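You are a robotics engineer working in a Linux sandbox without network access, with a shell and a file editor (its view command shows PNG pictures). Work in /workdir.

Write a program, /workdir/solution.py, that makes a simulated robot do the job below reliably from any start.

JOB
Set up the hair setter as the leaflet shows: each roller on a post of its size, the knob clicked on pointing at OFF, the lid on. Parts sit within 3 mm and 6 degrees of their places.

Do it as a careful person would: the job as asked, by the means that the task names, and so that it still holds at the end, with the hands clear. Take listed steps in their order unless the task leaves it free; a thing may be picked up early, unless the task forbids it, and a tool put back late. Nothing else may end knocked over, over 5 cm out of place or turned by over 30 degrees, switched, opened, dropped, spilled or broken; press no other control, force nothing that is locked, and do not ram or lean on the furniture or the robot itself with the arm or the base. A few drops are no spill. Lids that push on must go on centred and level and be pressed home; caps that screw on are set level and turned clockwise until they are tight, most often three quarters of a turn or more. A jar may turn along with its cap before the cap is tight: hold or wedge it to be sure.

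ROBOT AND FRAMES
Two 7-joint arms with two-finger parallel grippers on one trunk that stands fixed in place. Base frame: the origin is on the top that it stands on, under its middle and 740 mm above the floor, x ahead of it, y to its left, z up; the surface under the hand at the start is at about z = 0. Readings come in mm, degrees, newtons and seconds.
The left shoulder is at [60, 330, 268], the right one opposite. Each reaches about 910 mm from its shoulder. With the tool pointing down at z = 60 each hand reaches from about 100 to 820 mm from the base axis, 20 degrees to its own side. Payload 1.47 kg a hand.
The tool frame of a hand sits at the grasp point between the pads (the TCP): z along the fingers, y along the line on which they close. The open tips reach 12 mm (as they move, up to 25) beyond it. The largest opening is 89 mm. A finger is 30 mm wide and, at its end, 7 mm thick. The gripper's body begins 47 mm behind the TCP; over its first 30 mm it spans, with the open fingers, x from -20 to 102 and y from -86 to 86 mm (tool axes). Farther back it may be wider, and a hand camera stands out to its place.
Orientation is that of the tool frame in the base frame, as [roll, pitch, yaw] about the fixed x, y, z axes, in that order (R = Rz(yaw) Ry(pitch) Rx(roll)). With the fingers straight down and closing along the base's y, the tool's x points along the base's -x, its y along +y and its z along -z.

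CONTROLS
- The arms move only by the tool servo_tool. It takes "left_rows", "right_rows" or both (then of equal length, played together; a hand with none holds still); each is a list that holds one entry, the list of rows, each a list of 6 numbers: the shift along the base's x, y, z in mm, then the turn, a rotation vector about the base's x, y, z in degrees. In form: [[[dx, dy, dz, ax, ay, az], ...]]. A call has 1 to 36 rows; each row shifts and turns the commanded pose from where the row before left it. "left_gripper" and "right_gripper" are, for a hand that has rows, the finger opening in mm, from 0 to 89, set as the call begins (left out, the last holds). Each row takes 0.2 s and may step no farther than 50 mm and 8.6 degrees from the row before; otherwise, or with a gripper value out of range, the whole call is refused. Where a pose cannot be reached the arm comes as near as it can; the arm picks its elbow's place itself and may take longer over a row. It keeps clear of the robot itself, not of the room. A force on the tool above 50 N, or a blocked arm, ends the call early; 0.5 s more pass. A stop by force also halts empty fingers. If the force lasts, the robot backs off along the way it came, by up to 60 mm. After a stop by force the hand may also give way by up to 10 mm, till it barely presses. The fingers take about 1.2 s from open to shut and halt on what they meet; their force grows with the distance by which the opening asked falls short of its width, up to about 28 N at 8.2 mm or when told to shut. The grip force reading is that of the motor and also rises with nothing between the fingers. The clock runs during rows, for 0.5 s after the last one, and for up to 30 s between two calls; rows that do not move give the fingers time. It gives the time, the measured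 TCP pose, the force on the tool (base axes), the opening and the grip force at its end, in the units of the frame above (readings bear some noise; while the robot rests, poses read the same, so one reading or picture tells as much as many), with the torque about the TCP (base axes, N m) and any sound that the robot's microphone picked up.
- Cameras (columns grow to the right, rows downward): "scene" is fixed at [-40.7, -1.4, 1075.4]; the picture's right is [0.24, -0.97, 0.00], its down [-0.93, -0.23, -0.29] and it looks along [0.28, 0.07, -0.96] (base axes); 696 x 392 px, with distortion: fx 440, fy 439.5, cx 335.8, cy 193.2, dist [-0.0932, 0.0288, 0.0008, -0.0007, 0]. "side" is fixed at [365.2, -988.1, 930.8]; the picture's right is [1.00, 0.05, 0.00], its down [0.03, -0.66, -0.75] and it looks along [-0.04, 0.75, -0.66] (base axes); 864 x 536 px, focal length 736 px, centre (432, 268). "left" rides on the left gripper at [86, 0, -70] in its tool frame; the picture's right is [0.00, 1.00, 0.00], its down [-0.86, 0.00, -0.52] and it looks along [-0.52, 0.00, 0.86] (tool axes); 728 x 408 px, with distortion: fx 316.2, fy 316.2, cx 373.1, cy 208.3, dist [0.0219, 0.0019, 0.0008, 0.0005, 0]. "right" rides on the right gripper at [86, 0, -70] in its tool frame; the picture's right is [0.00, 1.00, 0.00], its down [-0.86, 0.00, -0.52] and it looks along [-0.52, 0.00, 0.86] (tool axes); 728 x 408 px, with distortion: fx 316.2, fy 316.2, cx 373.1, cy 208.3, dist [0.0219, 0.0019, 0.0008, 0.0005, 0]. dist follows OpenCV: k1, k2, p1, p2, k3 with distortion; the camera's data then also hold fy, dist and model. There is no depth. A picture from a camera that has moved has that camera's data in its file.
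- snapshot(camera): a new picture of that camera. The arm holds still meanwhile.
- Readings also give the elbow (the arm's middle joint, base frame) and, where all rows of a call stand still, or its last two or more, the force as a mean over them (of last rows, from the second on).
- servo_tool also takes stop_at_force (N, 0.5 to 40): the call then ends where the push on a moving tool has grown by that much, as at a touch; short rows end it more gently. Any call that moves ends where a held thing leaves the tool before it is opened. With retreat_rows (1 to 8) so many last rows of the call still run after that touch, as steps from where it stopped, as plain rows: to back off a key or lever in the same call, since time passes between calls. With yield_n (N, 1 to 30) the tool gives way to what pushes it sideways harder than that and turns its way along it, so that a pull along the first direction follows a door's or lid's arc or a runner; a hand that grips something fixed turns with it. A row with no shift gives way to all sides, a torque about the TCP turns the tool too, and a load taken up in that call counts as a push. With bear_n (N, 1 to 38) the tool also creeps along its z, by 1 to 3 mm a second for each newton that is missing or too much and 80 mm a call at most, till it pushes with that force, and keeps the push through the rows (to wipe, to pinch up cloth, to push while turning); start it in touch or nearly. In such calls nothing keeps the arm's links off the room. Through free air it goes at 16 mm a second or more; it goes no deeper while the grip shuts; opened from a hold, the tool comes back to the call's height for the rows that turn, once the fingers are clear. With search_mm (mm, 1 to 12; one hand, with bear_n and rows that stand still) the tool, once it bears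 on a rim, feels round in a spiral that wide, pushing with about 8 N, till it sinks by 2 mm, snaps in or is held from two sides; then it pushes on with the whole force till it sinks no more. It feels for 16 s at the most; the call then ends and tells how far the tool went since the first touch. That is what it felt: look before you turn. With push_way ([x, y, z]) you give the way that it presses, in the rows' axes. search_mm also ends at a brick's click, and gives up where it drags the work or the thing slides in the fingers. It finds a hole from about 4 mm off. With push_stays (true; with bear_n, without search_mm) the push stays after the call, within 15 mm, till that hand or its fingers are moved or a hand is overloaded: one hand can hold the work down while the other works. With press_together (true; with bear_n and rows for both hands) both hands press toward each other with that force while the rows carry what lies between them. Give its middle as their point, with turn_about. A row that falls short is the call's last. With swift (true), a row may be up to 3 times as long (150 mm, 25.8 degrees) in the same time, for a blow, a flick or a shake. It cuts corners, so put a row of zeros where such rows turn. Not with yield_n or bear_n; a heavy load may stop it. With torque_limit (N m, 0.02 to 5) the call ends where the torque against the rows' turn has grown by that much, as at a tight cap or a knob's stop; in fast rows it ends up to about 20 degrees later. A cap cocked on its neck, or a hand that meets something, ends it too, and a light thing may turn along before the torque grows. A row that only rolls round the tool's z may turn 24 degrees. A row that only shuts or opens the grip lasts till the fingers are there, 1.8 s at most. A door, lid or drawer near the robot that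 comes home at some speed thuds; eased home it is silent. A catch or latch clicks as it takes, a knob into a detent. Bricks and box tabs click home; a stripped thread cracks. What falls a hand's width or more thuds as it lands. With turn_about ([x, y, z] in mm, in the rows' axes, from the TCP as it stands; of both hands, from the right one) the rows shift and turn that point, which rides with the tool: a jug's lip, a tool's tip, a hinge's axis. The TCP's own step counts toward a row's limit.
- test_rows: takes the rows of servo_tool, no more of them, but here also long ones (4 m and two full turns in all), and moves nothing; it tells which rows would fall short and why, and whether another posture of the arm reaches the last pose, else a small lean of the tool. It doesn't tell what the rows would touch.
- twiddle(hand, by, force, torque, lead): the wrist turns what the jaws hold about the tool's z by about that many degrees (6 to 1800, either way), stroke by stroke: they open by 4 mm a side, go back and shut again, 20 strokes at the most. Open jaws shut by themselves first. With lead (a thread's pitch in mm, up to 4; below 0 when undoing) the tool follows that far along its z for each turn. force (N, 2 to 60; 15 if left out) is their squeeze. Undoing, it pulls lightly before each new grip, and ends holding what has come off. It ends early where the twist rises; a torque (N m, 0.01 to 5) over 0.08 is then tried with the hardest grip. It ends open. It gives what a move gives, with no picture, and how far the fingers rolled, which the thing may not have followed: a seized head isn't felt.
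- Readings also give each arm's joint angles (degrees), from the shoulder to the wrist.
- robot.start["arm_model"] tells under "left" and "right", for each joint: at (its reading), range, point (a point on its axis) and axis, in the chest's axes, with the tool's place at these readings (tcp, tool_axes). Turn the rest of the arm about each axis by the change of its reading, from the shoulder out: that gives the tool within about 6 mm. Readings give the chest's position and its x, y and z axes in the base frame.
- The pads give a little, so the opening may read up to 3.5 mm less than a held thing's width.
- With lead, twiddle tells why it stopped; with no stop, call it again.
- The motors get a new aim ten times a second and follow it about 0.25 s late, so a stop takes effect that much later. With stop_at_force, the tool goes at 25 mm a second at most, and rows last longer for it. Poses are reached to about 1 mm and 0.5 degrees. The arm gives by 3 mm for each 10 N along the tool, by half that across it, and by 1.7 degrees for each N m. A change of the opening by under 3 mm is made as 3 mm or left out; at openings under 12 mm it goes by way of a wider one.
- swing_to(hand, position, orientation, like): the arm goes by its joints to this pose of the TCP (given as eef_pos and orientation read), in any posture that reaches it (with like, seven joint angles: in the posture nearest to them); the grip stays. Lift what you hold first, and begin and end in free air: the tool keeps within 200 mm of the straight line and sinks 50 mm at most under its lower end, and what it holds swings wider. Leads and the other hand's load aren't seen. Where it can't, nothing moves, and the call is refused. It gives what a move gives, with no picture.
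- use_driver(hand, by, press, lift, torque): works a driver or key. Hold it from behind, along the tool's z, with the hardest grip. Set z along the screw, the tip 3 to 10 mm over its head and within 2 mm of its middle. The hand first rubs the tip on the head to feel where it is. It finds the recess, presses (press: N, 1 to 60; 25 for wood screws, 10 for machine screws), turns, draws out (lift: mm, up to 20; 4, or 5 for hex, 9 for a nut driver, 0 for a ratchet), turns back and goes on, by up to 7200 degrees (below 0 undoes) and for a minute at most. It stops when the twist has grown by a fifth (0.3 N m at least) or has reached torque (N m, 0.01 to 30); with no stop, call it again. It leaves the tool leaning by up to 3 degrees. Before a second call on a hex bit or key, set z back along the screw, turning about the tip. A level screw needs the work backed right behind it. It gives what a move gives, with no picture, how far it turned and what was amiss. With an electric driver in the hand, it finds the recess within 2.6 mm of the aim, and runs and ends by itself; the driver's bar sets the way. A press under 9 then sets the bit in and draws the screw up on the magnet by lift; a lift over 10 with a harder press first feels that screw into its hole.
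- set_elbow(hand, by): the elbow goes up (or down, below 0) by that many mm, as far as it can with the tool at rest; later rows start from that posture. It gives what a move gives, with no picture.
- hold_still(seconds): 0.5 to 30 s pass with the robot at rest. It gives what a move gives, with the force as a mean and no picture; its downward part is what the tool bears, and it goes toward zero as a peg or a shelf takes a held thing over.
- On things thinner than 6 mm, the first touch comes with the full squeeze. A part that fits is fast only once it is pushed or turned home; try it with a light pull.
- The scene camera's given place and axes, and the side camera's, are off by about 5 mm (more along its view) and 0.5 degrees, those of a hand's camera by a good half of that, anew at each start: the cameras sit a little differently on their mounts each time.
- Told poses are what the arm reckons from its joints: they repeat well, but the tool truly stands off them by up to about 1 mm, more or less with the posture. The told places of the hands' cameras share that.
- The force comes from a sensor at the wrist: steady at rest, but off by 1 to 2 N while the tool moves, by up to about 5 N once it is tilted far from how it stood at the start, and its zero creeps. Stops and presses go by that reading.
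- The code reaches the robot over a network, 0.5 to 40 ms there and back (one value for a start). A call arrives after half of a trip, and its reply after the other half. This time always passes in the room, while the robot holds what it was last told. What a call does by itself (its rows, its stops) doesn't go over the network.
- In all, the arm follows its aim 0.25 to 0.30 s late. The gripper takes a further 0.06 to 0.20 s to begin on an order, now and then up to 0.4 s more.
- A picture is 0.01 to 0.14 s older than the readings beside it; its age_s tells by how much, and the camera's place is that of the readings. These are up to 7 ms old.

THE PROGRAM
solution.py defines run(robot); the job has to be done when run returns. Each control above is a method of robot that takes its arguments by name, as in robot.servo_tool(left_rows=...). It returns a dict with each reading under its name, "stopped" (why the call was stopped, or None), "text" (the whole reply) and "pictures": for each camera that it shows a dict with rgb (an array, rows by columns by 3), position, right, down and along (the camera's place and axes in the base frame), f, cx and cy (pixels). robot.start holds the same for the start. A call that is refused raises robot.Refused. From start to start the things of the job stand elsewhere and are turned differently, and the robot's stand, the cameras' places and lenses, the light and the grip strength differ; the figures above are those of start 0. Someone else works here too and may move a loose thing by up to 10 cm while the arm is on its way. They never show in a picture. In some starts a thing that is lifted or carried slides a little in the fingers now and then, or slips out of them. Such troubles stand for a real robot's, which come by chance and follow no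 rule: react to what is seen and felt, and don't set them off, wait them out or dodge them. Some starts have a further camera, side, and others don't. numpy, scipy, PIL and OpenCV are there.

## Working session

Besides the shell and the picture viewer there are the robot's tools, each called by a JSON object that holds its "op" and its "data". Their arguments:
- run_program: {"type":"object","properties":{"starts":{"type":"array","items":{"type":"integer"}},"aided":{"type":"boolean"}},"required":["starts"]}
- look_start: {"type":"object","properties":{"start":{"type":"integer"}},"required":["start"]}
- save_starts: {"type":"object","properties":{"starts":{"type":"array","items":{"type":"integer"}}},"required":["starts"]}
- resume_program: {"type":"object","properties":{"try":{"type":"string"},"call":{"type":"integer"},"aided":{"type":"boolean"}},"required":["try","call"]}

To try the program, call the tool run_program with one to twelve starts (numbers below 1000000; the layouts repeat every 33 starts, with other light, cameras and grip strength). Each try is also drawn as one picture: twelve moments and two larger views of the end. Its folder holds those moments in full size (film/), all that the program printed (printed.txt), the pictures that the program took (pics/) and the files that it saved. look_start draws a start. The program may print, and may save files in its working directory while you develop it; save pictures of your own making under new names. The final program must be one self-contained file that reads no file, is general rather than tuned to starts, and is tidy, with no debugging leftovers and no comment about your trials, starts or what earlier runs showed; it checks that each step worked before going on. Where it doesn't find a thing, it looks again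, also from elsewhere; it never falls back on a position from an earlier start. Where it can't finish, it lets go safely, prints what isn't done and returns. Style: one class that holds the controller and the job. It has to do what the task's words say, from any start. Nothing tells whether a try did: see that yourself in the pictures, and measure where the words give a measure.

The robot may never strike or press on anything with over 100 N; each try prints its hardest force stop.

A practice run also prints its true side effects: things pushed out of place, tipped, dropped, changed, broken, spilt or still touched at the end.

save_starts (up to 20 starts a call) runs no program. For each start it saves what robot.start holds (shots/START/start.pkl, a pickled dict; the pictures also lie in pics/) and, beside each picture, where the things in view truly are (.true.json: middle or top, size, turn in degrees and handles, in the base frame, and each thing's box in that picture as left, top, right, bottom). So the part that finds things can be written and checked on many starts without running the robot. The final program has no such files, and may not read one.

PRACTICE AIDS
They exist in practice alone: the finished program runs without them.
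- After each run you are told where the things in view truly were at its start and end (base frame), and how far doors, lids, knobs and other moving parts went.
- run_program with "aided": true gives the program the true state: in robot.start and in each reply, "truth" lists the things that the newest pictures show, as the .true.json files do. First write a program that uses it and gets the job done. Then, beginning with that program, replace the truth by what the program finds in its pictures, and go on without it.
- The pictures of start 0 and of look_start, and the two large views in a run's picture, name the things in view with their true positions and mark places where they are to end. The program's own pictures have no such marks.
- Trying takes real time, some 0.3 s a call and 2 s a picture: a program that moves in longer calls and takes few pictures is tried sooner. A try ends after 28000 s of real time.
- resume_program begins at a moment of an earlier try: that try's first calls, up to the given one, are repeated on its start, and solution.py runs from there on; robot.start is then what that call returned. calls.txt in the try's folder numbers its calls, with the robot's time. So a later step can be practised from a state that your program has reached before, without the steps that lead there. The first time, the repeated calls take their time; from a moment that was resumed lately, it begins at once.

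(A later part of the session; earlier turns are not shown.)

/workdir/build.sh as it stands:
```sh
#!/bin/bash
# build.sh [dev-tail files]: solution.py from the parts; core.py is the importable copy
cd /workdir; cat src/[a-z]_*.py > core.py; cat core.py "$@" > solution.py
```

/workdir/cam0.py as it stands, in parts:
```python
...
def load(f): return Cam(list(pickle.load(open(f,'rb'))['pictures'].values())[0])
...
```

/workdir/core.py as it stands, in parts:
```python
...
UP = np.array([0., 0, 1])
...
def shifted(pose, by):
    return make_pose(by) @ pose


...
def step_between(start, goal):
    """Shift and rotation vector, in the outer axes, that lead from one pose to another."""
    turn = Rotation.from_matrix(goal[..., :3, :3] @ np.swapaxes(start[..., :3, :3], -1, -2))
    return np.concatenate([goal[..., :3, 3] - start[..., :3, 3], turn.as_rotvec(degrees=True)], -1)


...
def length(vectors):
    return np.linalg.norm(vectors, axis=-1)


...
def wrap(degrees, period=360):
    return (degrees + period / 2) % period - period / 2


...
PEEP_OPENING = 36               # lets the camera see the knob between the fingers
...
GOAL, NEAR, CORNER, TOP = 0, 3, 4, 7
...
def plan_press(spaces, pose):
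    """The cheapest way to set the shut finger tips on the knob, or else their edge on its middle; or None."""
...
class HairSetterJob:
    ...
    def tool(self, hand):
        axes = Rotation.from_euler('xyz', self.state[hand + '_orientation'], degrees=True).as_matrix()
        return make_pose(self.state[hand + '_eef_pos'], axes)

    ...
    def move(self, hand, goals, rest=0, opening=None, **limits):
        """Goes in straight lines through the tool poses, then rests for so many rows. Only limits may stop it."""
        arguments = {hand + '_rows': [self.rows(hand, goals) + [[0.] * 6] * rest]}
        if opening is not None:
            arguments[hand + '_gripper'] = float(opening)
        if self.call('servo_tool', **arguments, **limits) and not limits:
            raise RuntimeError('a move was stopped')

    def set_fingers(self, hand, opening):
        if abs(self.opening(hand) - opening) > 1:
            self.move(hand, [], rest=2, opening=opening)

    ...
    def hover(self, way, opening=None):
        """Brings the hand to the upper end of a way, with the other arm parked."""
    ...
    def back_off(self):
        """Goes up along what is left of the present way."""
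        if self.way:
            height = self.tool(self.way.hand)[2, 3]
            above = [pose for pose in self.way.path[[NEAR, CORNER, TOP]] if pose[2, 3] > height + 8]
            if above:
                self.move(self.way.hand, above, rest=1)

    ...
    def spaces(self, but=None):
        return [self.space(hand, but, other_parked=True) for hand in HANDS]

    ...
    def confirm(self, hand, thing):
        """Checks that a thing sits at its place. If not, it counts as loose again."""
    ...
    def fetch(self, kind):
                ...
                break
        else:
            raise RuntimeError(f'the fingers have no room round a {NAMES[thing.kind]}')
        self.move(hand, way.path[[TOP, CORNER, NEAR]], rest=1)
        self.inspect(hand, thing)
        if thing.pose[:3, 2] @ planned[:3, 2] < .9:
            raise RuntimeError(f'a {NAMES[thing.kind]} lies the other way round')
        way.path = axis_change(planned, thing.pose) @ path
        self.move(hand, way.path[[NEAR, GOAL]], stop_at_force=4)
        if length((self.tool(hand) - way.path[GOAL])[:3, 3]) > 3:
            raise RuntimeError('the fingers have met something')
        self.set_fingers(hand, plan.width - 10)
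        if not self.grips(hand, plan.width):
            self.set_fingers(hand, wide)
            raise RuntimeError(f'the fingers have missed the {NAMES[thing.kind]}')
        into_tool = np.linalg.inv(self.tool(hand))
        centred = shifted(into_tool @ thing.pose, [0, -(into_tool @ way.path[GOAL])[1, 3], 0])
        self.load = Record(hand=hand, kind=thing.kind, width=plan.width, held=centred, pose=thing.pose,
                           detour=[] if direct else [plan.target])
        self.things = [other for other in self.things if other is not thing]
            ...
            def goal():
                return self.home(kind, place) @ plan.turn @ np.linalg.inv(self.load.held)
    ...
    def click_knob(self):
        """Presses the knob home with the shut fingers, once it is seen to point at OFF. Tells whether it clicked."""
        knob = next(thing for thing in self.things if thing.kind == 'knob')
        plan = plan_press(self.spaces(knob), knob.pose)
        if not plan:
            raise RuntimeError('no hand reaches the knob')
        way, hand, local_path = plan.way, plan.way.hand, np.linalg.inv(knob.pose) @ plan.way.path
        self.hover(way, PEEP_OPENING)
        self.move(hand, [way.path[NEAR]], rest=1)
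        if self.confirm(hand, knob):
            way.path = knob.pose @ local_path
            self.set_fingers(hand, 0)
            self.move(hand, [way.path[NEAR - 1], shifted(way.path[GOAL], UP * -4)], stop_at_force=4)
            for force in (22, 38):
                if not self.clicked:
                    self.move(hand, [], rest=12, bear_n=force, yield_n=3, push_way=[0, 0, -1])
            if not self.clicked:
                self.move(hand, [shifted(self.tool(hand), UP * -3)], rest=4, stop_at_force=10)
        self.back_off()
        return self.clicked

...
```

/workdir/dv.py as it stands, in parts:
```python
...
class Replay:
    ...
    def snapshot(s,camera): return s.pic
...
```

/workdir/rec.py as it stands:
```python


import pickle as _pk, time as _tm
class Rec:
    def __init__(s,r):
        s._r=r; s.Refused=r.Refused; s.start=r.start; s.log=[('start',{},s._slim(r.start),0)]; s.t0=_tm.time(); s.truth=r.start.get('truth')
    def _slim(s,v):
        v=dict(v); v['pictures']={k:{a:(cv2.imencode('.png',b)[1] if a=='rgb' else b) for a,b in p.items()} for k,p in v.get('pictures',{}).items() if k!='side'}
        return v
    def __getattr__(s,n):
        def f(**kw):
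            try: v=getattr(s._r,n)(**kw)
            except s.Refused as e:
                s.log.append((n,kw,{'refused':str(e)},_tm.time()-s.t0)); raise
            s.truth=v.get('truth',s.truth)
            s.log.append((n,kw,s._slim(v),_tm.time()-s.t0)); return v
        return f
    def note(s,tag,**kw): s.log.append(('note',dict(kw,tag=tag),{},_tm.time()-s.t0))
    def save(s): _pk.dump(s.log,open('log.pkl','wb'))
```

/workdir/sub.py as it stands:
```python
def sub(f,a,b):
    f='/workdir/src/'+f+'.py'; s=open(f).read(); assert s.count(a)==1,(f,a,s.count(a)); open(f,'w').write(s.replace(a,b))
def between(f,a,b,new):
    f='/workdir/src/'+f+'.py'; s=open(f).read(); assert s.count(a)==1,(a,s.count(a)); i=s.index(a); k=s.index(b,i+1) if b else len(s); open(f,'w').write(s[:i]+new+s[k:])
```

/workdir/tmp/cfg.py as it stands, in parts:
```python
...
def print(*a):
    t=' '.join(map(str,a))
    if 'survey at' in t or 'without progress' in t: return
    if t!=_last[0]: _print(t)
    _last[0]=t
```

```bash
cd /workdir; cat > tmp/k_tail.py <<'E'
class Hard(Dbg):
    def steps_left(s): return [k for k in super().steps_left() if k=='knob']
    def tell(s,hand):
        tr=s.robot.snapshot(camera='scene')['truth']+s.robot.snapshot(camera=hand)['truth']
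        k=[t for t in tr if 'knob' in t['name']]; b=[t for t in tr if 'base' in t['name']]
        return (k[0]['centre'],wrap(k[0]['yaw']-b[0]['yaw']),b[0]['centre'][:2]) if k and b else None
    def click_knob(s):
        knob = next(thing for thing in s.things if thing.kind == 'knob')
        plan = plan_press(s.spaces(knob), knob.pose)
        way, hand, local_path = plan.way, plan.way.hand, np.linalg.inv(knob.pose) @ plan.way.path
        s.hover(way, PEEP_OPENING); s.move(hand, [way.path[NEAR]], rest=1); print(s.confirm(hand,knob),s.tell(hand))
        way.path = knob.pose @ local_path; s.set_fingers(hand, 0)
        for mode in 'yyyybbbbssssyyyy':
            s.move(hand, [way.path[NEAR - 2], shifted(way.path[GOAL], UP * -4)], stop_at_force=4); T=s.tool(hand); a=s.tell(hand)
            if mode=='y': s.move(hand, [], rest=12, bear_n=20, yield_n=3, push_way=[0, 0, -1])
            if mode=='b': s.move(hand, [], rest=12, bear_n=20, push_way=[0, 0, -1])
            if mode=='s': s.move(hand, [shifted(T,UP*-8)], rest=3, stop_at_force=14)
            print(mode,a and a[1],s.tell(hand),step_between(T,s.tool(hand)).round(1),s.state[hand+'_wrist_force'],s.clicked)
            if s.clicked: break
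            s.move(hand,[way.path[NEAR-2]],rest=1)
        s.clicked=True; s.back_off()
        return True
Dbg=Hard
E
./build.sh rec.py dbg_tail.py tmp/k_tail.py
```

```text
(no output)
```

{"op": "run_program", "data": {"starts": [40404,155], "aided": true}}

```text
start 40404: the program ran to its end; ended at 153 s after 156 calls; force stops 0; side effects: none; picture: runs/029_start40404/film.png
truly, at the start (base frame, mm): hair setter base middle [233.0, -90.0, 46.0], turned 165.0 degrees; large roller middle [402.0, 247.0, 31.0], turned -164.0 degrees; large roller middle [291.0, 308.0, 31.0], turned 106.0 degrees; large roller middle [209.0, 254.0, 31.0], turned -99.0 degrees; large roller middle [96.0, 239.0, 31.0], turned -81.0 degrees; medium roller middle [113.0, 187.0, 31.0], turned -155.0 degrees; medium roller middle [365.0, 150.0, 31.0], turned 3.0 degrees; medium roller middle [412.0, 174.0, 31.0], turned 103.0 degrees; medium roller middle [212.0, 332.0, 31.0], turned -66.0 degrees; small roller middle [91.0, 91.0, 31.0], turned 35.0 degrees; small roller middle [435.0, 298.0, 31.0], turned -110.0 degrees; small roller middle [324.0, 217.0, 31.0], turned 170.0 degrees; small roller middle [264.0, 204.0, 31.0], turned -34.0 degrees; clip holder middle [294.0, -342.0, 21.0], turned 124.0 degrees; setter lid middle [429.0, -364.0, 48.0], turned -92.0 degrees; heat knob middle [224.0, -305.0, 9.0], turned -173.0 degrees
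truly, at the end (base frame, mm): hair setter base middle [233.0, -90.0, 46.0], turned 165.0 degrees; large roller middle [402.0, 247.0, 31.0], turned -164.0 degrees; large roller middle [291.0, 308.0, 31.0], turned 106.0 degrees; large roller middle [209.0, 254.0, 31.0], turned -99.0 degrees; large roller middle [96.0, 239.0, 31.0], turned -81.0 degrees; medium roller middle [113.0, 187.0, 31.0], turned -155.0 degrees; medium roller middle [365.0, 150.0, 31.0], turned 3.0 degrees; medium roller middle [412.0, 174.0, 31.0], turned 103.0 degrees; medium roller middle [212.0, 332.0, 31.0], turned -66.0 degrees; small roller middle [91.0, 91.0, 31.0], turned 35.0 degrees; small roller middle [435.0, 298.0, 31.0], turned -110.0 degrees; small roller middle [324.0, 217.0, 31.0], turned 170.0 degrees; small roller middle [264.0, 204.0, 31.0], turned -34.0 degrees; clip holder middle [294.0, -342.0, 21.0], turned 124.0 degrees; setter lid middle [429.0, -364.0, 48.0], turned -92.0 degrees; heat knob middle [145.0, -25.0, 53.0], turned -179.0 degrees
True ([144.0, -25.0, 53.0], -1.0, [233.0, -90.0])
y -1.0 ([144.0, -25.0, 53.0], -1.0, [233.0, -90.0]) [ 0.  -0.2 -0.4 -0.7 -0.2  0. ] [-1.2, 3.7, 21.8] False
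y 2.0 ([144.0, -25.0, 53.0], 2.0, [233.0, -90.0]) [-0.2 -0.1 -0.3 -0.1 -0.3 -0. ] [-0.9, 2.3, 19.6] False
y 3.0 ([144.0, -25.0, 53.0], 3.0, [233.0, -90.0]) [ 0.1 -0.4 -0.3 -0.7 -0.2 -0. ] [-1.1, 2.3, 19.4] False
y 5.0 ([144.0, -25.0, 53.0], 5.0, [233.0, -90.0]) [ 0.1 -0.5 -0.3 -0.1 -0.2  0.1] [-0.7, 2.3, 19.9] False
b 4.0 ([144.0, -25.0, 53.0], 4.0, [233.0, -90.0]) [ 0.8 -3.1 -0.3 -0.4 -0.1  0. ] [-0.6, 5.4, 21.1] False
b 5.0 ([144.0, -25.0, 53.0], 5.0, [233.0, -90.0]) [ 0.2 -0.9 -0.2 -0.1 -0.1  0.1] [-1.2, 8.6, 21.3] False
b 5.0 ([144.0, -25.0, 53.0], 5.0, [233.0, -90.0]) [ 0.  -0.9 -0.3 -0.1 -0.1 -0.4] [-2.4, 6.4, 18.8] False
b 5.0 ([144.0, -25.0, 53.0], 4.0, [233.0, -90.0]) [ 0.4 -0.7 -0.3  0.2  0.3 -0.5] [-2.3, 6.2, 18.5] False
s 5.0 ([145.0, -25.0, 53.0], 5.0, [233.0, -90.0]) [ 0.  -0.7  0.1  0.1  0.   0. ] [0.0, 0.5, 1.7] False
s 5.0 ([144.0, -25.0, 53.0], 8.0, [233.0, -90.0]) [-0.4 -0.6  0.1  0.1  0.   0. ] [0.1, 0.6, 1.5] False
s 8.0 ([144.0, -25.0, 53.0], 9.0, [233.0, -90.0]) [ 0.8 -0.7 -0.1 -0.1  0.1  0.1] [0.0, 0.4, 1.2] False
s 9.0 ([144.0, -25.0, 53.0], 8.0, [233.0, -90.0]) [ 1.2 -3.5 -0.2 -0.5 -0.  -0. ] [0.1, 0.5, 1.7] False
y 8.0 ([144.0, -25.0, 53.0], 8.0, [233.0, -90.0]) [ 0.2 -0.4 -0.3 -0.6 -0.2  0. ] [-0.9, 2.5, 19.8] False
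y 8.0 ([144.0, -25.0, 53.0], 8.0, [233.0, -90.0]) [-0.1 -0.3 -0.3 -0.7 -0.2 -0. ] [-1.1, 2.1, 19.3] False
y 11.0 ([144.0, -25.0, 53.0], 14.0, [233.0, -90.0]) [ 0.1 -0.5 -0.3 -0.5 -0.  -0.1] [-1.1, 2.4, 19.8] False
y 15.0 ([144.0, -25.0, 53.0], 15.0, [233.0, -90.0]) [ 0.4 -0.4 -0.3 -0.6 -0.2 -0. ] [-0.8, 2.3, 19.5] False
t 152.8 real 152

start 155: the program ran to its end; ended at 108 s after 99 calls; force stops 0; side effects: none; picture: runs/029_start155/film.png
truly, at the start (base frame, mm): hair setter base middle [280.0, -33.0, 46.0], turned 26.0 degrees; large roller middle [521.0, 261.0, 31.0], turned 95.0 degrees; large roller middle [556.0, 322.0, 31.0], turned -12.0 degrees; large roller middle [121.0, 226.0, 31.0], turned 172.0 degrees; large roller middle [255.0, 384.0, 31.0], turned -83.0 degrees; medium roller middle [247.0, 274.0, 31.0], turned -101.0 degrees; medium roller middle [316.0, 160.0, 31.0], turned -126.0 degrees; medium roller middle [304.0, 287.0, 31.0], turned -102.0 degrees; medium roller middle [377.0, 488.0, 31.0], turned -131.0 degrees; small roller middle [254.0, 173.0, 31.0], turned -63.0 degrees; small roller middle [439.0, 316.0, 31.0], turned -12.0 degrees; small roller middle [341.0, 233.0, 31.0], turned 125.0 degrees; small roller middle [396.0, 168.0, 31.0], turned 80.0 degrees; clip holder middle [163.0, -460.0, 21.0], turned 127.0 degrees; setter lid middle [377.0, -370.0, 48.0], turned -117.0 degrees; heat knob middle [199.0, -258.0, 9.0], turned -46.0 degrees
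truly, at the end (base frame, mm): hair setter base middle [280.0, -33.0, 46.0], turned 26.0 degrees; large roller middle [521.0, 261.0, 31.0], turned 95.0 degrees; large roller middle [556.0, 322.0, 31.0], turned -12.0 degrees; large roller middle [121.0, 226.0, 31.0], turned 172.0 degrees; large roller middle [255.0, 384.0, 31.0], turned -83.0 degrees; medium roller middle [247.0, 274.0, 31.0], turned -101.0 degrees; medium roller middle [316.0, 160.0, 31.0], turned -126.0 degrees; medium roller middle [304.0, 287.0, 31.0], turned -102.0 degrees; medium roller middle [377.0, 488.0, 31.0], turned -131.0 degrees; small roller middle [254.0, 173.0, 31.0], turned -63.0 degrees; small roller middle [439.0, 316.0, 31.0], turned -12.0 degrees; small roller middle [341.0, 233.0, 31.0], turned 125.0 degrees; small roller middle [396.0, 168.0, 31.0], turned 80.0 degrees; clip holder middle [163.0, -460.0, 21.0], turned 127.0 degrees; setter lid middle [377.0, -370.0, 48.0], turned -117.0 degrees; heat knob middle [390.0, -24.0, 52.0], turned 19.0 degrees
True ([390.0, -24.0, 53.0], -2.0, [280.0, -33.0])
y -2.0 ([391.0, -25.0, 53.0], -3.0, [280.0, -33.0]) [ 1.3 -1.9 -0.2 -0.4 -0.3  0. ] [-1.1, 0.8, 19.1] False
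y -11.0 ([391.0, -25.0, 53.0], -13.0, [280.0, -33.0]) [ 1.2 -1.1 -0.1 -0.6 -0.5 -0. ] [-2.7, 2.4, 21.6] False
y -9.0 ([391.0, -25.0, 53.0], -8.0, [280.0, -33.0]) [ 0.5 -0.8 -0.4 -0.5 -0.2 -0. ] [-1.8, 1.3, 19.6] False
y -8.0 ([391.0, -25.0, 53.0], -6.0, [280.0, -33.0]) [ 2.1 -2.2 -0.2 -0.6 -0.5  0. ] [-1.9, 1.5, 19.4] False
b -9.0 ([390.0, -25.0, 53.0], -10.0, [280.0, -33.0]) [ 2.2 -2.2 -0.3 -0.5 -0.4 -0. ] [-3.1, 2.8, 19.2] False
b -7.0 ([391.0, -25.0, 53.0], -7.0, [280.0, -33.0]) [ 0.9 -0.7 -0.5 -0.   0.1 -0. ] [-7.8, 8.0, 21.0] False
b -6.0 ([391.0, -25.0, 53.0], -5.0, [280.0, -33.0]) [ 0.3 -0.8 -0.3 -0.   0.1  0. ] [-7.0, 6.3, 20.5] False
b -4.0 ([390.0, -24.0, 52.0], -7.0, [280.0, -33.0]) [ 2.7 -2.4 -1.5 -0.5 -0.5 -0.1] [-2.9, 2.6, 19.2] True
t 107.7 real 101
```

```bash
cd /workdir; python - <<'E'
s=open('tmp/k_tail.py').read()
a=s.index("        for mode in"); b=s.index("        s.clicked=True")
s=s[:a]+'''        for f,y,h in [(18,3,4)]*5+[(18,1.5,4)]*4+[(18,8,4)]*4+[(38,3,4),(38,3,6)]:
            s.move(hand, [shifted(way.path[GOAL], UP * h)], rest=1); T=s.tool(hand); a=s.tell(hand); F=s.state[hand+'_wrist_force']
            s.move(hand, [], rest=12, bear_n=f, yield_n=y, push_way=[0, 0, -1], push_stays=True); b=s.tell(hand)
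            print(f,y,F[2],a and a[1],b and b[1],step_between(T,s.tool(hand)).round(1),s.state[hand+'_wrist_force'],s.clicked,s.state['stopped'])
            s.move(hand,[way.path[NEAR-2]],rest=1)
'''+s[b:]
open('tmp/k_tail.py','w').write(s)
E
./build.sh rec.py dbg_tail.py tmp/k_tail.py
```

```text
(no output)
```

{"op": "run_program", "data": {"starts": [40404,155,154], "aided": true}}

```text
start 40404: the program ran to its end; ended at 142 s after 149 calls; force stops 0; side effects: none; picture: runs/030_start40404/film.png
truly, at the start (base frame, mm): hair setter base middle [233.0, -90.0, 46.0], turned 165.0 degrees; large roller middle [402.0, 247.0, 31.0], turned -164.0 degrees; large roller middle [291.0, 308.0, 31.0], turned 106.0 degrees; large roller middle [209.0, 254.0, 31.0], turned -99.0 degrees; large roller middle [96.0, 239.0, 31.0], turned -81.0 degrees; medium roller middle [113.0, 187.0, 31.0], turned -155.0 degrees; medium roller middle [365.0, 150.0, 31.0], turned 3.0 degrees; medium roller middle [412.0, 174.0, 31.0], turned 103.0 degrees; medium roller middle [212.0, 332.0, 31.0], turned -66.0 degrees; small roller middle [91.0, 91.0, 31.0], turned 35.0 degrees; small roller middle [435.0, 298.0, 31.0], turned -110.0 degrees; small roller middle [324.0, 217.0, 31.0], turned 170.0 degrees; small roller middle [264.0, 204.0, 31.0], turned -34.0 degrees; clip holder middle [294.0, -342.0, 21.0], turned 124.0 degrees; setter lid middle [429.0, -364.0, 48.0], turned -92.0 degrees; heat knob middle [224.0, -305.0, 9.0], turned -173.0 degrees
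truly, at the end (base frame, mm): hair setter base middle [233.0, -90.0, 46.0], turned 165.0 degrees; large roller middle [402.0, 247.0, 31.0], turned -164.0 degrees; large roller middle [291.0, 308.0, 31.0], turned 106.0 degrees; large roller middle [209.0, 254.0, 31.0], turned -99.0 degrees; large roller middle [96.0, 239.0, 31.0], turned -81.0 degrees; medium roller middle [113.0, 187.0, 31.0], turned -155.0 degrees; medium roller middle [365.0, 150.0, 31.0], turned 3.0 degrees; medium roller middle [412.0, 174.0, 31.0], turned 103.0 degrees; medium roller middle [212.0, 332.0, 31.0], turned -66.0 degrees; small roller middle [91.0, 91.0, 31.0], turned 35.0 degrees; small roller middle [435.0, 298.0, 31.0], turned -110.0 degrees; small roller middle [324.0, 217.0, 31.0], turned 170.0 degrees; small roller middle [264.0, 204.0, 31.0], turned -34.0 degrees; clip holder middle [294.0, -342.0, 21.0], turned 124.0 degrees; setter lid middle [429.0, -364.0, 48.0], turned -92.0 degrees; heat knob middle [144.0, -25.0, 52.0], turned 158.0 degrees
True ([145.0, -24.0, 53.0], -1.0, [233.0, -90.0])
18 3 0.3 -1.0 -1.0 [ 0.1 -0.9 -5.1 -0.9 -0.2 -0.6] [-0.6, 1.5, 17.5] False None
18 3 -0.2 -3.0 -3.0 [-0.1 -1.5 -4.3 -0.2 -0.3  0.1] [-0.8, 1.5, 17.9] False None
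18 3 0.1 -3.0 -3.0 [ 0.3 -1.2 -5.  -0.6 -0.2 -0.1] [-0.8, 1.6, 17.5] False None
18 3 0.1 -4.0 -4.0 [ 0.1 -0.9 -3.9 -0.8 -0.2 -0. ] [-0.8, 1.4, 17.5] False None
18 3 0.0 -5.0 -5.0 [ 0.4 -0.9 -4.4 -0.6 -0.2 -0. ] [-0.8, 1.8, 17.5] False None
18 1.5 0.0 -6.0 -6.0 [ 0.  -1.  -4.8 -0.7 -0.2 -0. ] [0.5, 0.1, 16.5] False None
18 1.5 0.0 -6.0 -6.0 [ 0.1 -0.6 -4.5 -0.5 -0.4  0. ] [0.4, 0.0, 16.7] False None
18 1.5 -0.1 -6.0 -6.0 [-0.2 -0.6 -4.5 -0.2 -0.4 -0. ] [0.3, 0.0, 16.9] False None
18 1.5 0.0 -7.0 -7.0 [ 0.  -0.6 -5.  -0.6 -0.2 -0. ] [-0.5, 1.3, 17.6] False None
18 8 0.0 -8.0 -7.0 [ 0.3 -1.4 -4.6 -0.1  0.1 -0.1] [-2.7, 6.8, 19.3] False None
18 8 -0.1 -7.0 -7.0 [-0.2 -1.7 -4.8 -0.1 -0.  -0.1] [-2.3, 6.8, 19.4] False None
18 8 0.0 -7.0 -7.0 [ 0.3 -1.4 -4.4 -0.2 -0.1 -0.1] [-1.2, 4.2, 16.0] False None
18 8 -0.2 -7.0 -7.0 [ 0.1 -1.4 -4.7 -0.1 -0.  -0.1] [-2.8, 6.4, 19.2] False None
38 3 -0.2 -7.0 -7.0 [ 0.8 -0.6 -5.7 -0.8 -0.2 -0. ] [-0.9, 3.7, 38.8] True None
38 3 2.5 -7.0 -7.0 [-0.2  0.4 -0.3 -0.9 -0.5 -0.1] [-0.4, 2.0, 37.5] True None
t 141.8 real 145

start 155: the program ran to its end; ended at 138 s after 149 calls; force stops 0; side effects: none; picture: runs/030_start155/film.png
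truly, at the start (base frame, mm): hair setter base middle [280.0, -33.0, 46.0], turned 26.0 degrees; large roller middle [521.0, 261.0, 31.0], turned 95.0 degrees; large roller middle [556.0, 322.0, 31.0], turned -12.0 degrees; large roller middle [121.0, 226.0, 31.0], turned 172.0 degrees; large roller middle [255.0, 384.0, 31.0], turned -83.0 degrees; medium roller middle [247.0, 274.0, 31.0], turned -101.0 degrees; medium roller middle [316.0, 160.0, 31.0], turned -126.0 degrees; medium roller middle [304.0, 287.0, 31.0], turned -102.0 degrees; medium roller middle [377.0, 488.0, 31.0], turned -131.0 degrees; small roller middle [254.0, 173.0, 31.0], turned -63.0 degrees; small roller middle [439.0, 316.0, 31.0], turned -12.0 degrees; small roller middle [341.0, 233.0, 31.0], turned 125.0 degrees; small roller middle [396.0, 168.0, 31.0], turned 80.0 degrees; clip holder middle [163.0, -460.0, 21.0], turned 127.0 degrees; setter lid middle [377.0, -370.0, 48.0], turned -117.0 degrees; heat knob middle [199.0, -258.0, 9.0], turned -46.0 degrees
truly, at the end (base frame, mm): hair setter base middle [280.0, -33.0, 46.0], turned 26.0 degrees; large roller middle [521.0, 261.0, 31.0], turned 95.0 degrees; large roller middle [556.0, 322.0, 31.0], turned -12.0 degrees; large roller middle [121.0, 226.0, 31.0], turned 172.0 degrees; large roller middle [255.0, 384.0, 31.0], turned -83.0 degrees; medium roller middle [247.0, 274.0, 31.0], turned -101.0 degrees; medium roller middle [316.0, 160.0, 31.0], turned -126.0 degrees; medium roller middle [304.0, 287.0, 31.0], turned -102.0 degrees; medium roller middle [377.0, 488.0, 31.0], turned -131.0 degrees; small roller middle [254.0, 173.0, 31.0], turned -63.0 degrees; small roller middle [439.0, 316.0, 31.0], turned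 -12.0 degrees; small roller middle [341.0, 233.0, 31.0], turned 125.0 degrees; small roller middle [396.0, 168.0, 31.0], turned 80.0 degrees; clip holder middle [163.0, -460.0, 21.0], turned 127.0 degrees; setter lid middle [377.0, -370.0, 48.0], turned -117.0 degrees; heat knob middle [390.0, -24.0, 52.0], turned 34.0 degrees
True ([390.0, -25.0, 53.0], -2.0, [280.0, -33.0])
18 3 -0.2 -2.0 -1.0 [ 0.6 -0.8 -3.9 -0.5 -0.5 -0. ] [-1.2, 2.7, 18.3] False None
18 3 0.1 -1.0 -1.0 [ 0.5 -0.4 -4.7 -0.6 -0.4 -0. ] [-1.5, 2.6, 18.1] False None
18 3 -0.1 -6.0 -6.0 [ 0.5 -0.5 -3.2 -0.4 -0.5  0.1] [-1.6, 2.4, 18.1] False None
18 3 -0.1 -4.0 -4.0 [ 0.7 -0.9 -2.9 -0.5 -0.4 -0. ] [-1.3, 2.2, 16.4] False None
18 3 -0.3 -3.0 -3.0 [ 0.8 -0.7 -3.6 -0.7 -0.7  0. ] [-1.1, 2.1, 16.6] False None
18 1.5 0.0 -2.0 -2.0 [ 0.5 -0.8 -3.8 -0.7 -0.7  0. ] [-1.4, 0.8, 17.7] False None
18 1.5 -0.1 -4.0 -4.0 [ 2.1 -0.6 -3.  -0.9 -0.1  0.1] [0.0, 0.9, 17.1] False None
18 1.5 0.0 -1.0 -1.0 [ 0.6 -0.9 -2.1 -0.7 -0.7 -0. ] [0.1, 0.3, 16.7] False None
18 1.5 0.0 5.0 5.0 [ 1.3 -0.7 -2.8 -0.4 -0.2  0. ] [-1.0, 0.9, 17.7] False None
18 8 0.2 5.0 5.0 [ 1.5 -1.4 -2.7 -0.1 -0.2 -0. ] [-4.8, 5.3, 18.1] False None
18 8 0.2 5.0 6.0 [ 1.5 -1.6 -4.  -0.4  0.2  0.5] [-3.9, 3.6, 17.5] False None
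18 8 0.0 7.0 7.0 [ 1.  -1.7 -4.4 -0.5 -0.2 -0.1] [-3.9, 3.7, 17.1] False None
18 8 0.0 8.0 8.0 [ 1.8 -1.2 -3.6 -0.1 -0.   0. ] [-4.9, 5.2, 18.1] False None
38 3 0.2 9.0 8.0 [ 2.3 -2.2 -5.4 -0.5 -0.3 -0. ] [-1.2, 2.2, 36.3] True None
38 3 6.2 8.0 8.0 [-0.3  0.2 -0.2 -0.5 -0.7 -0.1] [-1.5, 1.4, 38.1] True None
t 138.2 real 142

start 154: the program ran to its end; ended at 139 s after 148 calls; force stops 0; side effects: none; picture: runs/030_start154/film.png
truly, at the start (base frame, mm): hair setter base middle [310.0, -81.0, 46.0], turned -14.0 degrees; large roller middle [435.0, 124.0, 31.0], turned -76.0 degrees; large roller middle [300.0, 270.0, 31.0], turned 100.0 degrees; large roller middle [90.0, 52.0, 31.0], turned 60.0 degrees; large roller middle [235.0, 307.0, 31.0], turned -47.0 degrees; medium roller middle [113.0, 139.0, 31.0], turned -77.0 degrees; medium roller middle [450.0, 68.0, 31.0], turned -104.0 degrees; medium roller middle [237.0, 248.0, 31.0], turned 89.0 degrees; medium roller middle [242.0, 391.0, 31.0], turned -156.0 degrees; small roller middle [87.0, -8.0, 31.0], turned 101.0 degrees; small roller middle [359.0, 182.0, 31.0], turned -49.0 degrees; small roller middle [269.0, 111.0, 31.0], turned -79.0 degrees; small roller middle [396.0, 66.0, 31.0], turned -70.0 degrees; clip holder middle [323.0, -280.0, 21.0], turned -143.0 degrees; setter lid middle [434.0, -467.0, 48.0], turned -50.0 degrees; heat knob middle [257.0, -446.0, 9.0], turned 165.0 degrees
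truly, at the end (base frame, mm): hair setter base middle [310.0, -81.0, 46.0], turned -14.0 degrees; large roller middle [435.0, 124.0, 31.0], turned -76.0 degrees; large roller middle [300.0, 270.0, 31.0], turned 100.0 degrees; large roller middle [90.0, 52.0, 31.0], turned 60.0 degrees; large roller middle [235.0, 307.0, 31.0], turned -47.0 degrees; medium roller middle [113.0, 139.0, 31.0], turned -77.0 degrees; medium roller middle [450.0, 68.0, 31.0], turned -104.0 degrees; medium roller middle [237.0, 248.0, 31.0], turned 89.0 degrees; medium roller middle [242.0, 391.0, 31.0], turned -156.0 degrees; small roller middle [87.0, -8.0, 31.0], turned 101.0 degrees; small roller middle [359.0, 182.0, 31.0], turned -49.0 degrees; small roller middle [269.0, 111.0, 31.0], turned -79.0 degrees; small roller middle [396.0, 66.0, 31.0], turned -70.0 degrees; clip holder middle [323.0, -280.0, 21.0], turned -143.0 degrees; setter lid middle [434.0, -467.0, 48.0], turned -50.0 degrees; heat knob middle [400.0, -145.0, 52.0], turned -9.0 degrees
True ([400.0, -145.0, 53.0], 0.0, [310.0, -81.0])
18 3 0.0 0.0 0.0 [ 0.7  0.5 -3.6 -0.  -0.6  0.1] [-1.0, -0.9, 16.6] False None
18 3 -0.2 1.0 1.0 [ 1.1  0.1 -4.4  0.2 -0.4  0. ] [-3.0, -0.7, 17.7] False None
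18 3 0.0 1.0 1.0 [ 0.6  0.5 -4.1  0.3 -0.4 -0. ] [-2.7, -0.5, 17.5] False None
18 3 -0.3 1.0 2.0 [ 1.3  0.3 -4.8  0.2 -0.5 -0. ] [-3.1, -0.8, 17.8] False None
18 3 -0.2 3.0 3.0 [ 0.8  0.6 -4.6  0.2  0.   0. ] [-3.2, -0.6, 17.8] False None
18 1.5 0.0 5.0 5.0 [ 1.2  1.  -5.  -0.1 -0.3 -0.1] [-2.1, 0.7, 18.4] True None
18 1.5 -0.1 5.0 5.0 [-0.3  0.  -5.1  0.  -0.2  0.1] [-2.1, 0.7, 18.4] True None
18 1.5 -0.1 5.0 5.0 [-0.8 -0.2 -5.3 -0.1 -0.6 -0.1] [0.6, 1.5, 15.1] True None
18 1.5 -0.2 5.0 5.0 [ 0.2  0.3 -5.2  0.1 -0.3 -0. ] [-0.3, 0.8, 17.1] True None
18 8 -0.1 5.0 5.0 [ 0.  -0.1 -5.2  0.   0.  -0.1] [-6.6, -2.0, 18.0] True None
18 8 -0.3 5.0 5.0 [-0.4  0.  -5.6 -0.  -0.1 -0. ] [-6.3, -1.9, 17.8] True None
18 8 -0.2 5.0 5.0 [-0.5 -0.7 -6.2 -0.  -0.1 -0.1] [-6.1, -4.3, 18.4] True None
18 8 -0.5 5.0 5.0 [-0.2  0.5 -6.  -0.1 -0.2  0. ] [-5.5, -4.2, 18.1] True None
38 3 0.0 5.0 5.0 [-0.4 -0.2 -5.1 -0.1 -0.5  0.1] [-3.0, -0.6, 37.5] True None
38 3 3.5 5.0 5.0 [-0.4 -0.2 -0.3  0.5 -1.   0.1] [-2.9, -1.7, 39.1] True None
t 139.2 real 138
```

```bash
cd /workdir; cat > tmp/e4.py <<'E'
import sys; sys.path.insert(0,'/workdir')
from sub import *
sub('f_job','''            self.move(hand, [way.path[NEAR - 1], shifted(way.path[GOAL], UP * -4)], stop_at_force=4)
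            for force in (22, 38):
                if not self.clicked:
                    self.move(hand, [], rest=12, bear_n=force, yield_n=3, push_way=[0, 0, -1])
''','''            self.feel_down(hand, [way.path[NEAR - 1], shifted(way.path[GOAL], UP * 5)])
            # One press without a let-up: a knob that springs back from its catch may turn.
            self.move(hand, [], rest=18, bear_n=38, yield_n=3, push_way=[0, 0, -1])
''')
sub('f_job','''        self.move(hand, way.path[[NEAR, GOAL]], stop_at_force=4)
        if length((self.tool(hand) - way.path[GOAL])[:3, 3]) > 3:
            raise RuntimeError('the fingers have met something')
''','''        self.feel_down(hand, way.path[[NEAR, GOAL]])
''')
sub('f_job','''    def set_fingers(self, hand, opening):''','''    def feel_down(self, hand, goals):
        """Goes gently through tool poses at which the fingers should touch nothing."""
        self.move(hand, goals, stop_at_force=4)
        if length((self.tool(hand) - goals[-1])[:3, 3]) > 3:
            raise RuntimeError('the fingers have met something')

    def set_fingers(self, hand, opening):''')
E
python tmp/e4.py
cat > tmp/l_tail.py <<'E'
class Hard(Dbg):
    spoil=[(4,3,4),(-5,0,4),(0,-5,4)]
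    def steps_left(s): return [k for k in super().steps_left() if k in ('knob','lid')]
    def fit_setter(s,*a):
        global filled_setter_shape
        filled_setter_shape=setter_shape
        return super().fit_setter(*a)
    def seat(s,hand,goal,near,feel):
        if s.load.kind=='lid' and s.spoil:
            o=s.spoil[0]; s.spoil=s.spoil[1:]; g=shifted(goal,s.setter[:3,:3]@o)
            s.move(hand,[shifted(g,UP*15),g],stop_at_force=5); print('spoilt',o,s.tool(hand)[2,3]-goal[2,3]); return True
        return super().seat(hand,goal,near,feel)
    def confirm(s,hand,thing):
        H=thing.pose; r=super().confirm(hand,thing)
        print('confirm',thing.kind,r,step_between(H,thing.pose).round(1),[(t['centre'],t['yaw']) for t in s.robot.truth if thing.kind in t['name']]); return r
Dbg=Hard
E
./build.sh rec.py dbg_tail.py tmp/l_tail.py
```

```text
(no output)
```

{"op": "run_program", "data": {"starts": [987664,155,141,40404], "aided": true}}

```text
start 987664: the program ran to its end; ended at 168 s after 122 calls; force stops 0; side effects: none; picture: runs/031_start987664/film.png
truly, at the start (base frame, mm): hair setter base middle [328.0, -167.0, 46.0], turned -62.0 degrees; large roller middle [425.0, 67.0, 31.0], turned 152.0 degrees; large roller middle [446.0, 253.0, 31.0], turned 93.0 degrees; large roller middle [70.0, 74.0, 31.0], turned 108.0 degrees; large roller middle [238.0, 308.0, 31.0], turned -125.0 degrees; medium roller middle [129.0, 163.0, 31.0], turned 115.0 degrees; medium roller middle [256.0, 47.0, 31.0], turned -71.0 degrees; medium roller middle [358.0, 129.0, 31.0], turned 138.0 degrees; medium roller middle [190.0, 133.0, 31.0], turned 55.0 degrees; small roller middle [199.0, 28.0, 31.0], turned 123.0 degrees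; small roller middle [457.0, 207.0, 31.0], turned -87.0 degrees; small roller middle [140.0, -8.0, 31.0], turned 168.0 degrees; small roller middle [359.0, 50.0, 31.0], turned -93.0 degrees; clip holder middle [89.0, -211.0, 21.0], turned 57.0 degrees; setter lid middle [387.0, -498.0, 48.0], turned 114.0 degrees; heat knob middle [240.0, -429.0, 9.0], turned -42.0 degrees
truly, at the end (base frame, mm): hair setter base middle [328.0, -167.0, 46.0], turned -62.0 degrees; large roller middle [425.0, 67.0, 31.0], turned 152.0 degrees; large roller middle [446.0, 253.0, 31.0], turned 93.0 degrees; large roller middle [70.0, 74.0, 31.0], turned 108.0 degrees; large roller middle [238.0, 308.0, 31.0], turned -125.0 degrees; medium roller middle [129.0, 163.0, 31.0], turned 115.0 degrees; medium roller middle [256.0, 47.0, 31.0], turned -71.0 degrees; medium roller middle [358.0, 129.0, 31.0], turned 138.0 degrees; medium roller middle [190.0, 133.0, 31.0], turned 55.0 degrees; small roller middle [199.0, 28.0, 31.0], turned 123.0 degrees; small roller middle [457.0, 207.0, 31.0], turned -87.0 degrees; small roller middle [140.0, -8.0, 31.0], turned 168.0 degrees; small roller middle [359.0, 50.0, 31.0], turned -93.0 degrees; clip holder middle [89.0, -211.0, 21.0], turned 57.0 degrees; setter lid middle [311.0, -135.0, 90.0], turned 118.0 degrees; heat knob middle [341.0, -277.0, 52.0], turned -61.0 degrees
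confirm knob True [-0.1  0.1  0.2  0.   0.  -0. ] [([341.0, -277.0, 53.0], -61.0)]
confirm knob True [-0.1  0.1 -0.   0.   0.   0. ] [([341.0, -277.0, 53.0], -61.0)]
spoilt (4, 3, 4) 6.905676398244907
confirm lid False [ 6.3 -2.1  6.3  0.2 -0.2  0. ] [([316.0, -137.0, 97.0], 118.0)]
  step without progress 102 ['lid']
spoilt (-5, 0, 4) 4.35530892920184
confirm lid False [ 2.6 -4.4  2.8  1.   0.4 -0.2] [([307.0, -129.0, 93.0], 118.0)]
  step without progress 139 ['lid']
spoilt (0, -5, 4) 6.82908959820486
confirm lid False [-7.8 -4.5  3.3 -1.6  2.5  0. ] [([305.0, -138.0, 93.0], 118.0)]
  step without progress 176 ['lid']
confirm lid True [0.  0.2 0.2 0.  0.  0. ] [([311.0, -135.0, 90.0], 118.0)]
t 167.6 real 169

start 155: the program ran to its end; ended at 195 s after 141 calls; force stops 0; side effects: none; picture: runs/031_start155/film.png
truly, at the start (base frame, mm): hair setter base middle [280.0, -33.0, 46.0], turned 26.0 degrees; large roller middle [521.0, 261.0, 31.0], turned 95.0 degrees; large roller middle [556.0, 322.0, 31.0], turned -12.0 degrees; large roller middle [121.0, 226.0, 31.0], turned 172.0 degrees; large roller middle [255.0, 384.0, 31.0], turned -83.0 degrees; medium roller middle [247.0, 274.0, 31.0], turned -101.0 degrees; medium roller middle [316.0, 160.0, 31.0], turned -126.0 degrees; medium roller middle [304.0, 287.0, 31.0], turned -102.0 degrees; medium roller middle [377.0, 488.0, 31.0], turned -131.0 degrees; small roller middle [254.0, 173.0, 31.0], turned -63.0 degrees; small roller middle [439.0, 316.0, 31.0], turned -12.0 degrees; small roller middle [341.0, 233.0, 31.0], turned 125.0 degrees; small roller middle [396.0, 168.0, 31.0], turned 80.0 degrees; clip holder middle [163.0, -460.0, 21.0], turned 127.0 degrees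; setter lid middle [377.0, -370.0, 48.0], turned -117.0 degrees; heat knob middle [199.0, -258.0, 9.0], turned -46.0 degrees
truly, at the end (base frame, mm): hair setter base middle [280.0, -33.0, 46.0], turned 26.0 degrees; large roller middle [521.0, 261.0, 31.0], turned 95.0 degrees; large roller middle [556.0, 322.0, 31.0], turned -12.0 degrees; large roller middle [121.0, 226.0, 31.0], turned 172.0 degrees; large roller middle [255.0, 384.0, 31.0], turned -83.0 degrees; medium roller middle [247.0, 274.0, 31.0], turned -101.0 degrees; medium roller middle [316.0, 160.0, 31.0], turned -126.0 degrees; medium roller middle [304.0, 287.0, 31.0], turned -102.0 degrees; medium roller middle [377.0, 488.0, 31.0], turned -131.0 degrees; small roller middle [254.0, 173.0, 31.0], turned -63.0 degrees; small roller middle [439.0, 316.0, 31.0], turned -12.0 degrees; small roller middle [341.0, 233.0, 31.0], turned 125.0 degrees; small roller middle [396.0, 168.0, 31.0], turned 80.0 degrees; clip holder middle [163.0, -460.0, 21.0], turned 127.0 degrees; setter lid middle [248.0, -49.0, 90.0], turned 26.0 degrees; heat knob middle [390.0, -24.0, 52.0], turned 25.0 degrees
confirm knob True [ 0.3 -0.1 -0.   0.   0.  -0. ] [([390.0, -25.0, 53.0], 24.0)]
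confirm knob True [-0.5  0.2  0.1  0.   0.  -0. ] [([390.0, -25.0, 53.0], 24.0)]
spoilt (4, 3, 4) 7.325356245224697
confirm lid False [ 2.9  5.   6.6 -0.  -0.1 -0.1] [([251.0, -44.0, 97.0], 26.0)]
  step without progress 106 ['lid']
spoilt (-5, 0, 4) 6.425034698403522
confirm lid False [-6.9 -3.   3.3 -1.   1.7 -0. ] [([242.0, -50.0, 93.0], 26.0)]
  step without progress 139 ['lid']
spoilt (0, -5, 4) 4.799203157462614
confirm lid False [ 3.5 -9.4  3.3 -2.6 -1.3 -0.1] [([250.0, -56.0, 93.0], 26.0)]
  step without progress 172 ['lid']
  step without progress 196 ['lid']
confirm lid True [-0.1  0.2  0.2  0.   0.   0. ] [([248.0, -49.0, 90.0], 26.0)]
t 195.3 real 189

start 141: the program ran to its end; ended at 253 s after 174 calls; force stops 0; side effects: none; picture: runs/031_start141/film.png
truly, at the start (base frame, mm): hair setter base middle [287.0, 177.0, 46.0], turned -178.0 degrees; large roller middle [384.0, 579.0, 31.0], turned 33.0 degrees; large roller middle [543.0, 625.0, 31.0], turned -120.0 degrees; large roller middle [105.0, 493.0, 31.0], turned -76.0 degrees; large roller middle [66.0, 602.0, 31.0], turned -100.0 degrees; medium roller middle [212.0, 649.0, 31.0], turned -171.0 degrees; medium roller middle [208.0, 343.0, 31.0], turned 75.0 degrees; medium roller middle [250.0, 594.0, 31.0], turned 42.0 degrees; medium roller middle [236.0, 703.0, 31.0], turned -99.0 degrees; small roller middle [171.0, 463.0, 31.0], turned -166.0 degrees; small roller middle [436.0, 596.0, 31.0], turned 44.0 degrees; small roller middle [311.0, 405.0, 31.0], turned 63.0 degrees; small roller middle [308.0, 479.0, 31.0], turned -69.0 degrees; clip holder middle [97.0, 9.0, 21.0], turned -154.0 degrees; setter lid middle [349.0, -91.0, 48.0], turned -66.0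 degrees; heat knob middle [47.0, 125.0, 9.0], turned 16.0 degrees
truly, at the end (base frame, mm): hair setter base middle [287.0, 177.0, 46.0], turned -178.0 degrees; large roller middle [384.0, 579.0, 31.0], turned 33.0 degrees; large roller middle [543.0, 625.0, 31.0], turned -120.0 degrees; large roller middle [105.0, 493.0, 31.0], turned -76.0 degrees; large roller middle [66.0, 602.0, 31.0], turned -100.0 degrees; medium roller middle [212.0, 649.0, 31.0], turned -171.0 degrees; medium roller middle [208.0, 343.0, 31.0], turned 75.0 degrees; medium roller middle [250.0, 594.0, 31.0], turned 42.0 degrees; medium roller middle [236.0, 703.0, 31.0], turned -99.0 degrees; small roller middle [171.0, 463.0, 31.0], turned -166.0 degrees; small roller middle [436.0, 596.0, 31.0], turned 44.0 degrees; small roller middle [311.0, 405.0, 31.0], turned 63.0 degrees; small roller middle [308.0, 479.0, 31.0], turned -69.0 degrees; clip holder middle [97.0, 9.0, 21.0], turned -154.0 degrees; setter lid middle [324.0, 177.0, 90.0], turned 2.0 degrees; heat knob middle [183.0, 214.0, 52.0], turned -178.0 degrees
confirm knob True [ 0.1 -0.2  0.3  0.   0.   0. ] [([183.0, 214.0, 53.0], -174.0)]
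confirm knob False [-0.1  1.8  0.8 -0.2 -0.1  4.5] [([183.0, 214.0, 53.0], -174.0)]
  step without progress 76 ['knob']
confirm knob True [-0.1 -0.2  0.5  0.   0.  -0. ] [([182.0, 214.0, 53.0], -178.0)]
confirm knob True [-0.1  1.  -1.3  0.   0.  -0.1] [([182.0, 214.0, 53.0], -178.0)]
spoilt (4, 3, 4) 7.019888577743188
confirm lid False [-3.7 -3.9  6.9 -0.2 -0.1 -0.3] [([319.0, 174.0, 97.0], 1.0)]
  step without progress 155 ['lid']
spoilt (-5, 0, 4) 5.536052041184234
confirm lid False [ 9.3  0.1  3.4 -0.1 -2.2 -0.1] [([330.0, 178.0, 93.0], 1.0)]
  step without progress 188 ['lid']
  step without progress 212 ['lid']
spoilt (0, -5, 4) 5.082586844177342
confirm lid False [ 0.2  8.9  3.4  2.5 -0.1 -0.5] [([323.0, 185.0, 93.0], 1.0)]
  step without progress 241 ['lid']
confirm lid True [ 0.1 -0.1 -0.4  0.   0.   0. ] [([324.0, 177.0, 90.0], 2.0)]
t 253.3 real 228

start 40404: the program ran to its end; ended at 172 s after 125 calls; force stops 0; side effects: none; picture: runs/031_start40404/film.png
truly, at the start (base frame, mm): hair setter base middle [233.0, -90.0, 46.0], turned 165.0 degrees; large roller middle [402.0, 247.0, 31.0], turned -164.0 degrees; large roller middle [291.0, 308.0, 31.0], turned 106.0 degrees; large roller middle [209.0, 254.0, 31.0], turned -99.0 degrees; large roller middle [96.0, 239.0, 31.0], turned -81.0 degrees; medium roller middle [113.0, 187.0, 31.0], turned -155.0 degrees; medium roller middle [365.0, 150.0, 31.0], turned 3.0 degrees; medium roller middle [412.0, 174.0, 31.0], turned 103.0 degrees; medium roller middle [212.0, 332.0, 31.0], turned -66.0 degrees; small roller middle [91.0, 91.0, 31.0], turned 35.0 degrees; small roller middle [435.0, 298.0, 31.0], turned -110.0 degrees; small roller middle [324.0, 217.0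, 31.0], turned 170.0 degrees; small roller middle [264.0, 204.0, 31.0], turned -34.0 degrees; clip holder middle [294.0, -342.0, 21.0], turned 124.0 degrees; setter lid middle [429.0, -364.0, 48.0], turned -92.0 degrees; heat knob middle [224.0, -305.0, 9.0], turned -173.0 degrees
truly, at the end (base frame, mm): hair setter base middle [233.0, -90.0, 46.0], turned 165.0 degrees; large roller middle [402.0, 247.0, 31.0], turned -164.0 degrees; large roller middle [291.0, 308.0, 31.0], turned 106.0 degrees; large roller middle [209.0, 254.0, 31.0], turned -99.0 degrees; large roller middle [96.0, 239.0, 31.0], turned -81.0 degrees; medium roller middle [113.0, 187.0, 31.0], turned -155.0 degrees; medium roller middle [365.0, 150.0, 31.0], turned 3.0 degrees; medium roller middle [412.0, 174.0, 31.0], turned 103.0 degrees; medium roller middle [212.0, 332.0, 31.0], turned -66.0 degrees; small roller middle [91.0, 91.0, 31.0], turned 35.0 degrees; small roller middle [435.0, 298.0, 31.0], turned -110.0 degrees; small roller middle [324.0, 217.0, 31.0], turned 170.0 degrees; small roller middle [264.0, 204.0, 31.0], turned -34.0 degrees; clip holder middle [294.0, -342.0, 21.0], turned 124.0 degrees; setter lid middle [269.0, -99.0, 90.0], turned -15.0 degrees; heat knob middle [144.0, -24.0, 52.0], turned 163.0 degrees
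confirm knob True [ 0.1  0.3 -0.2  0.   0.  -0. ] [([145.0, -24.0, 53.0], 164.0)]
confirm knob True [ 0.  -0.2  0.4  0.   0.   0. ] [([145.0, -24.0, 53.0], 164.0)]
spoilt (4, 3, 4) 7.692075051123595
confirm lid False [-5.7 -2.5  7.1 -1.9  2.7 -0.2] [([265.0, -100.0, 97.0], -15.0)]
  step without progress 109 ['lid']
spoilt (-5, 0, 4) 5.800048347532112
confirm lid False [ 7.2 -2.6  3.1 -0.7 -1.7  0.1] [([274.0, -101.0, 93.0], -15.0)]
  step without progress 138 ['lid']
spoilt (0, -5, 4) 4.802653499606237
confirm lid False [ 2.2  8.5  3.4  2.4 -0.5  0. ] [([270.0, -93.0, 93.0], -15.0)]
  step without progress 167 ['lid']
confirm lid True [-0.1  0.5 -0.1  0.   0.   0. ] [([269.0, -99.0, 90.0], -15.0)]
t 172.2 real 174
```

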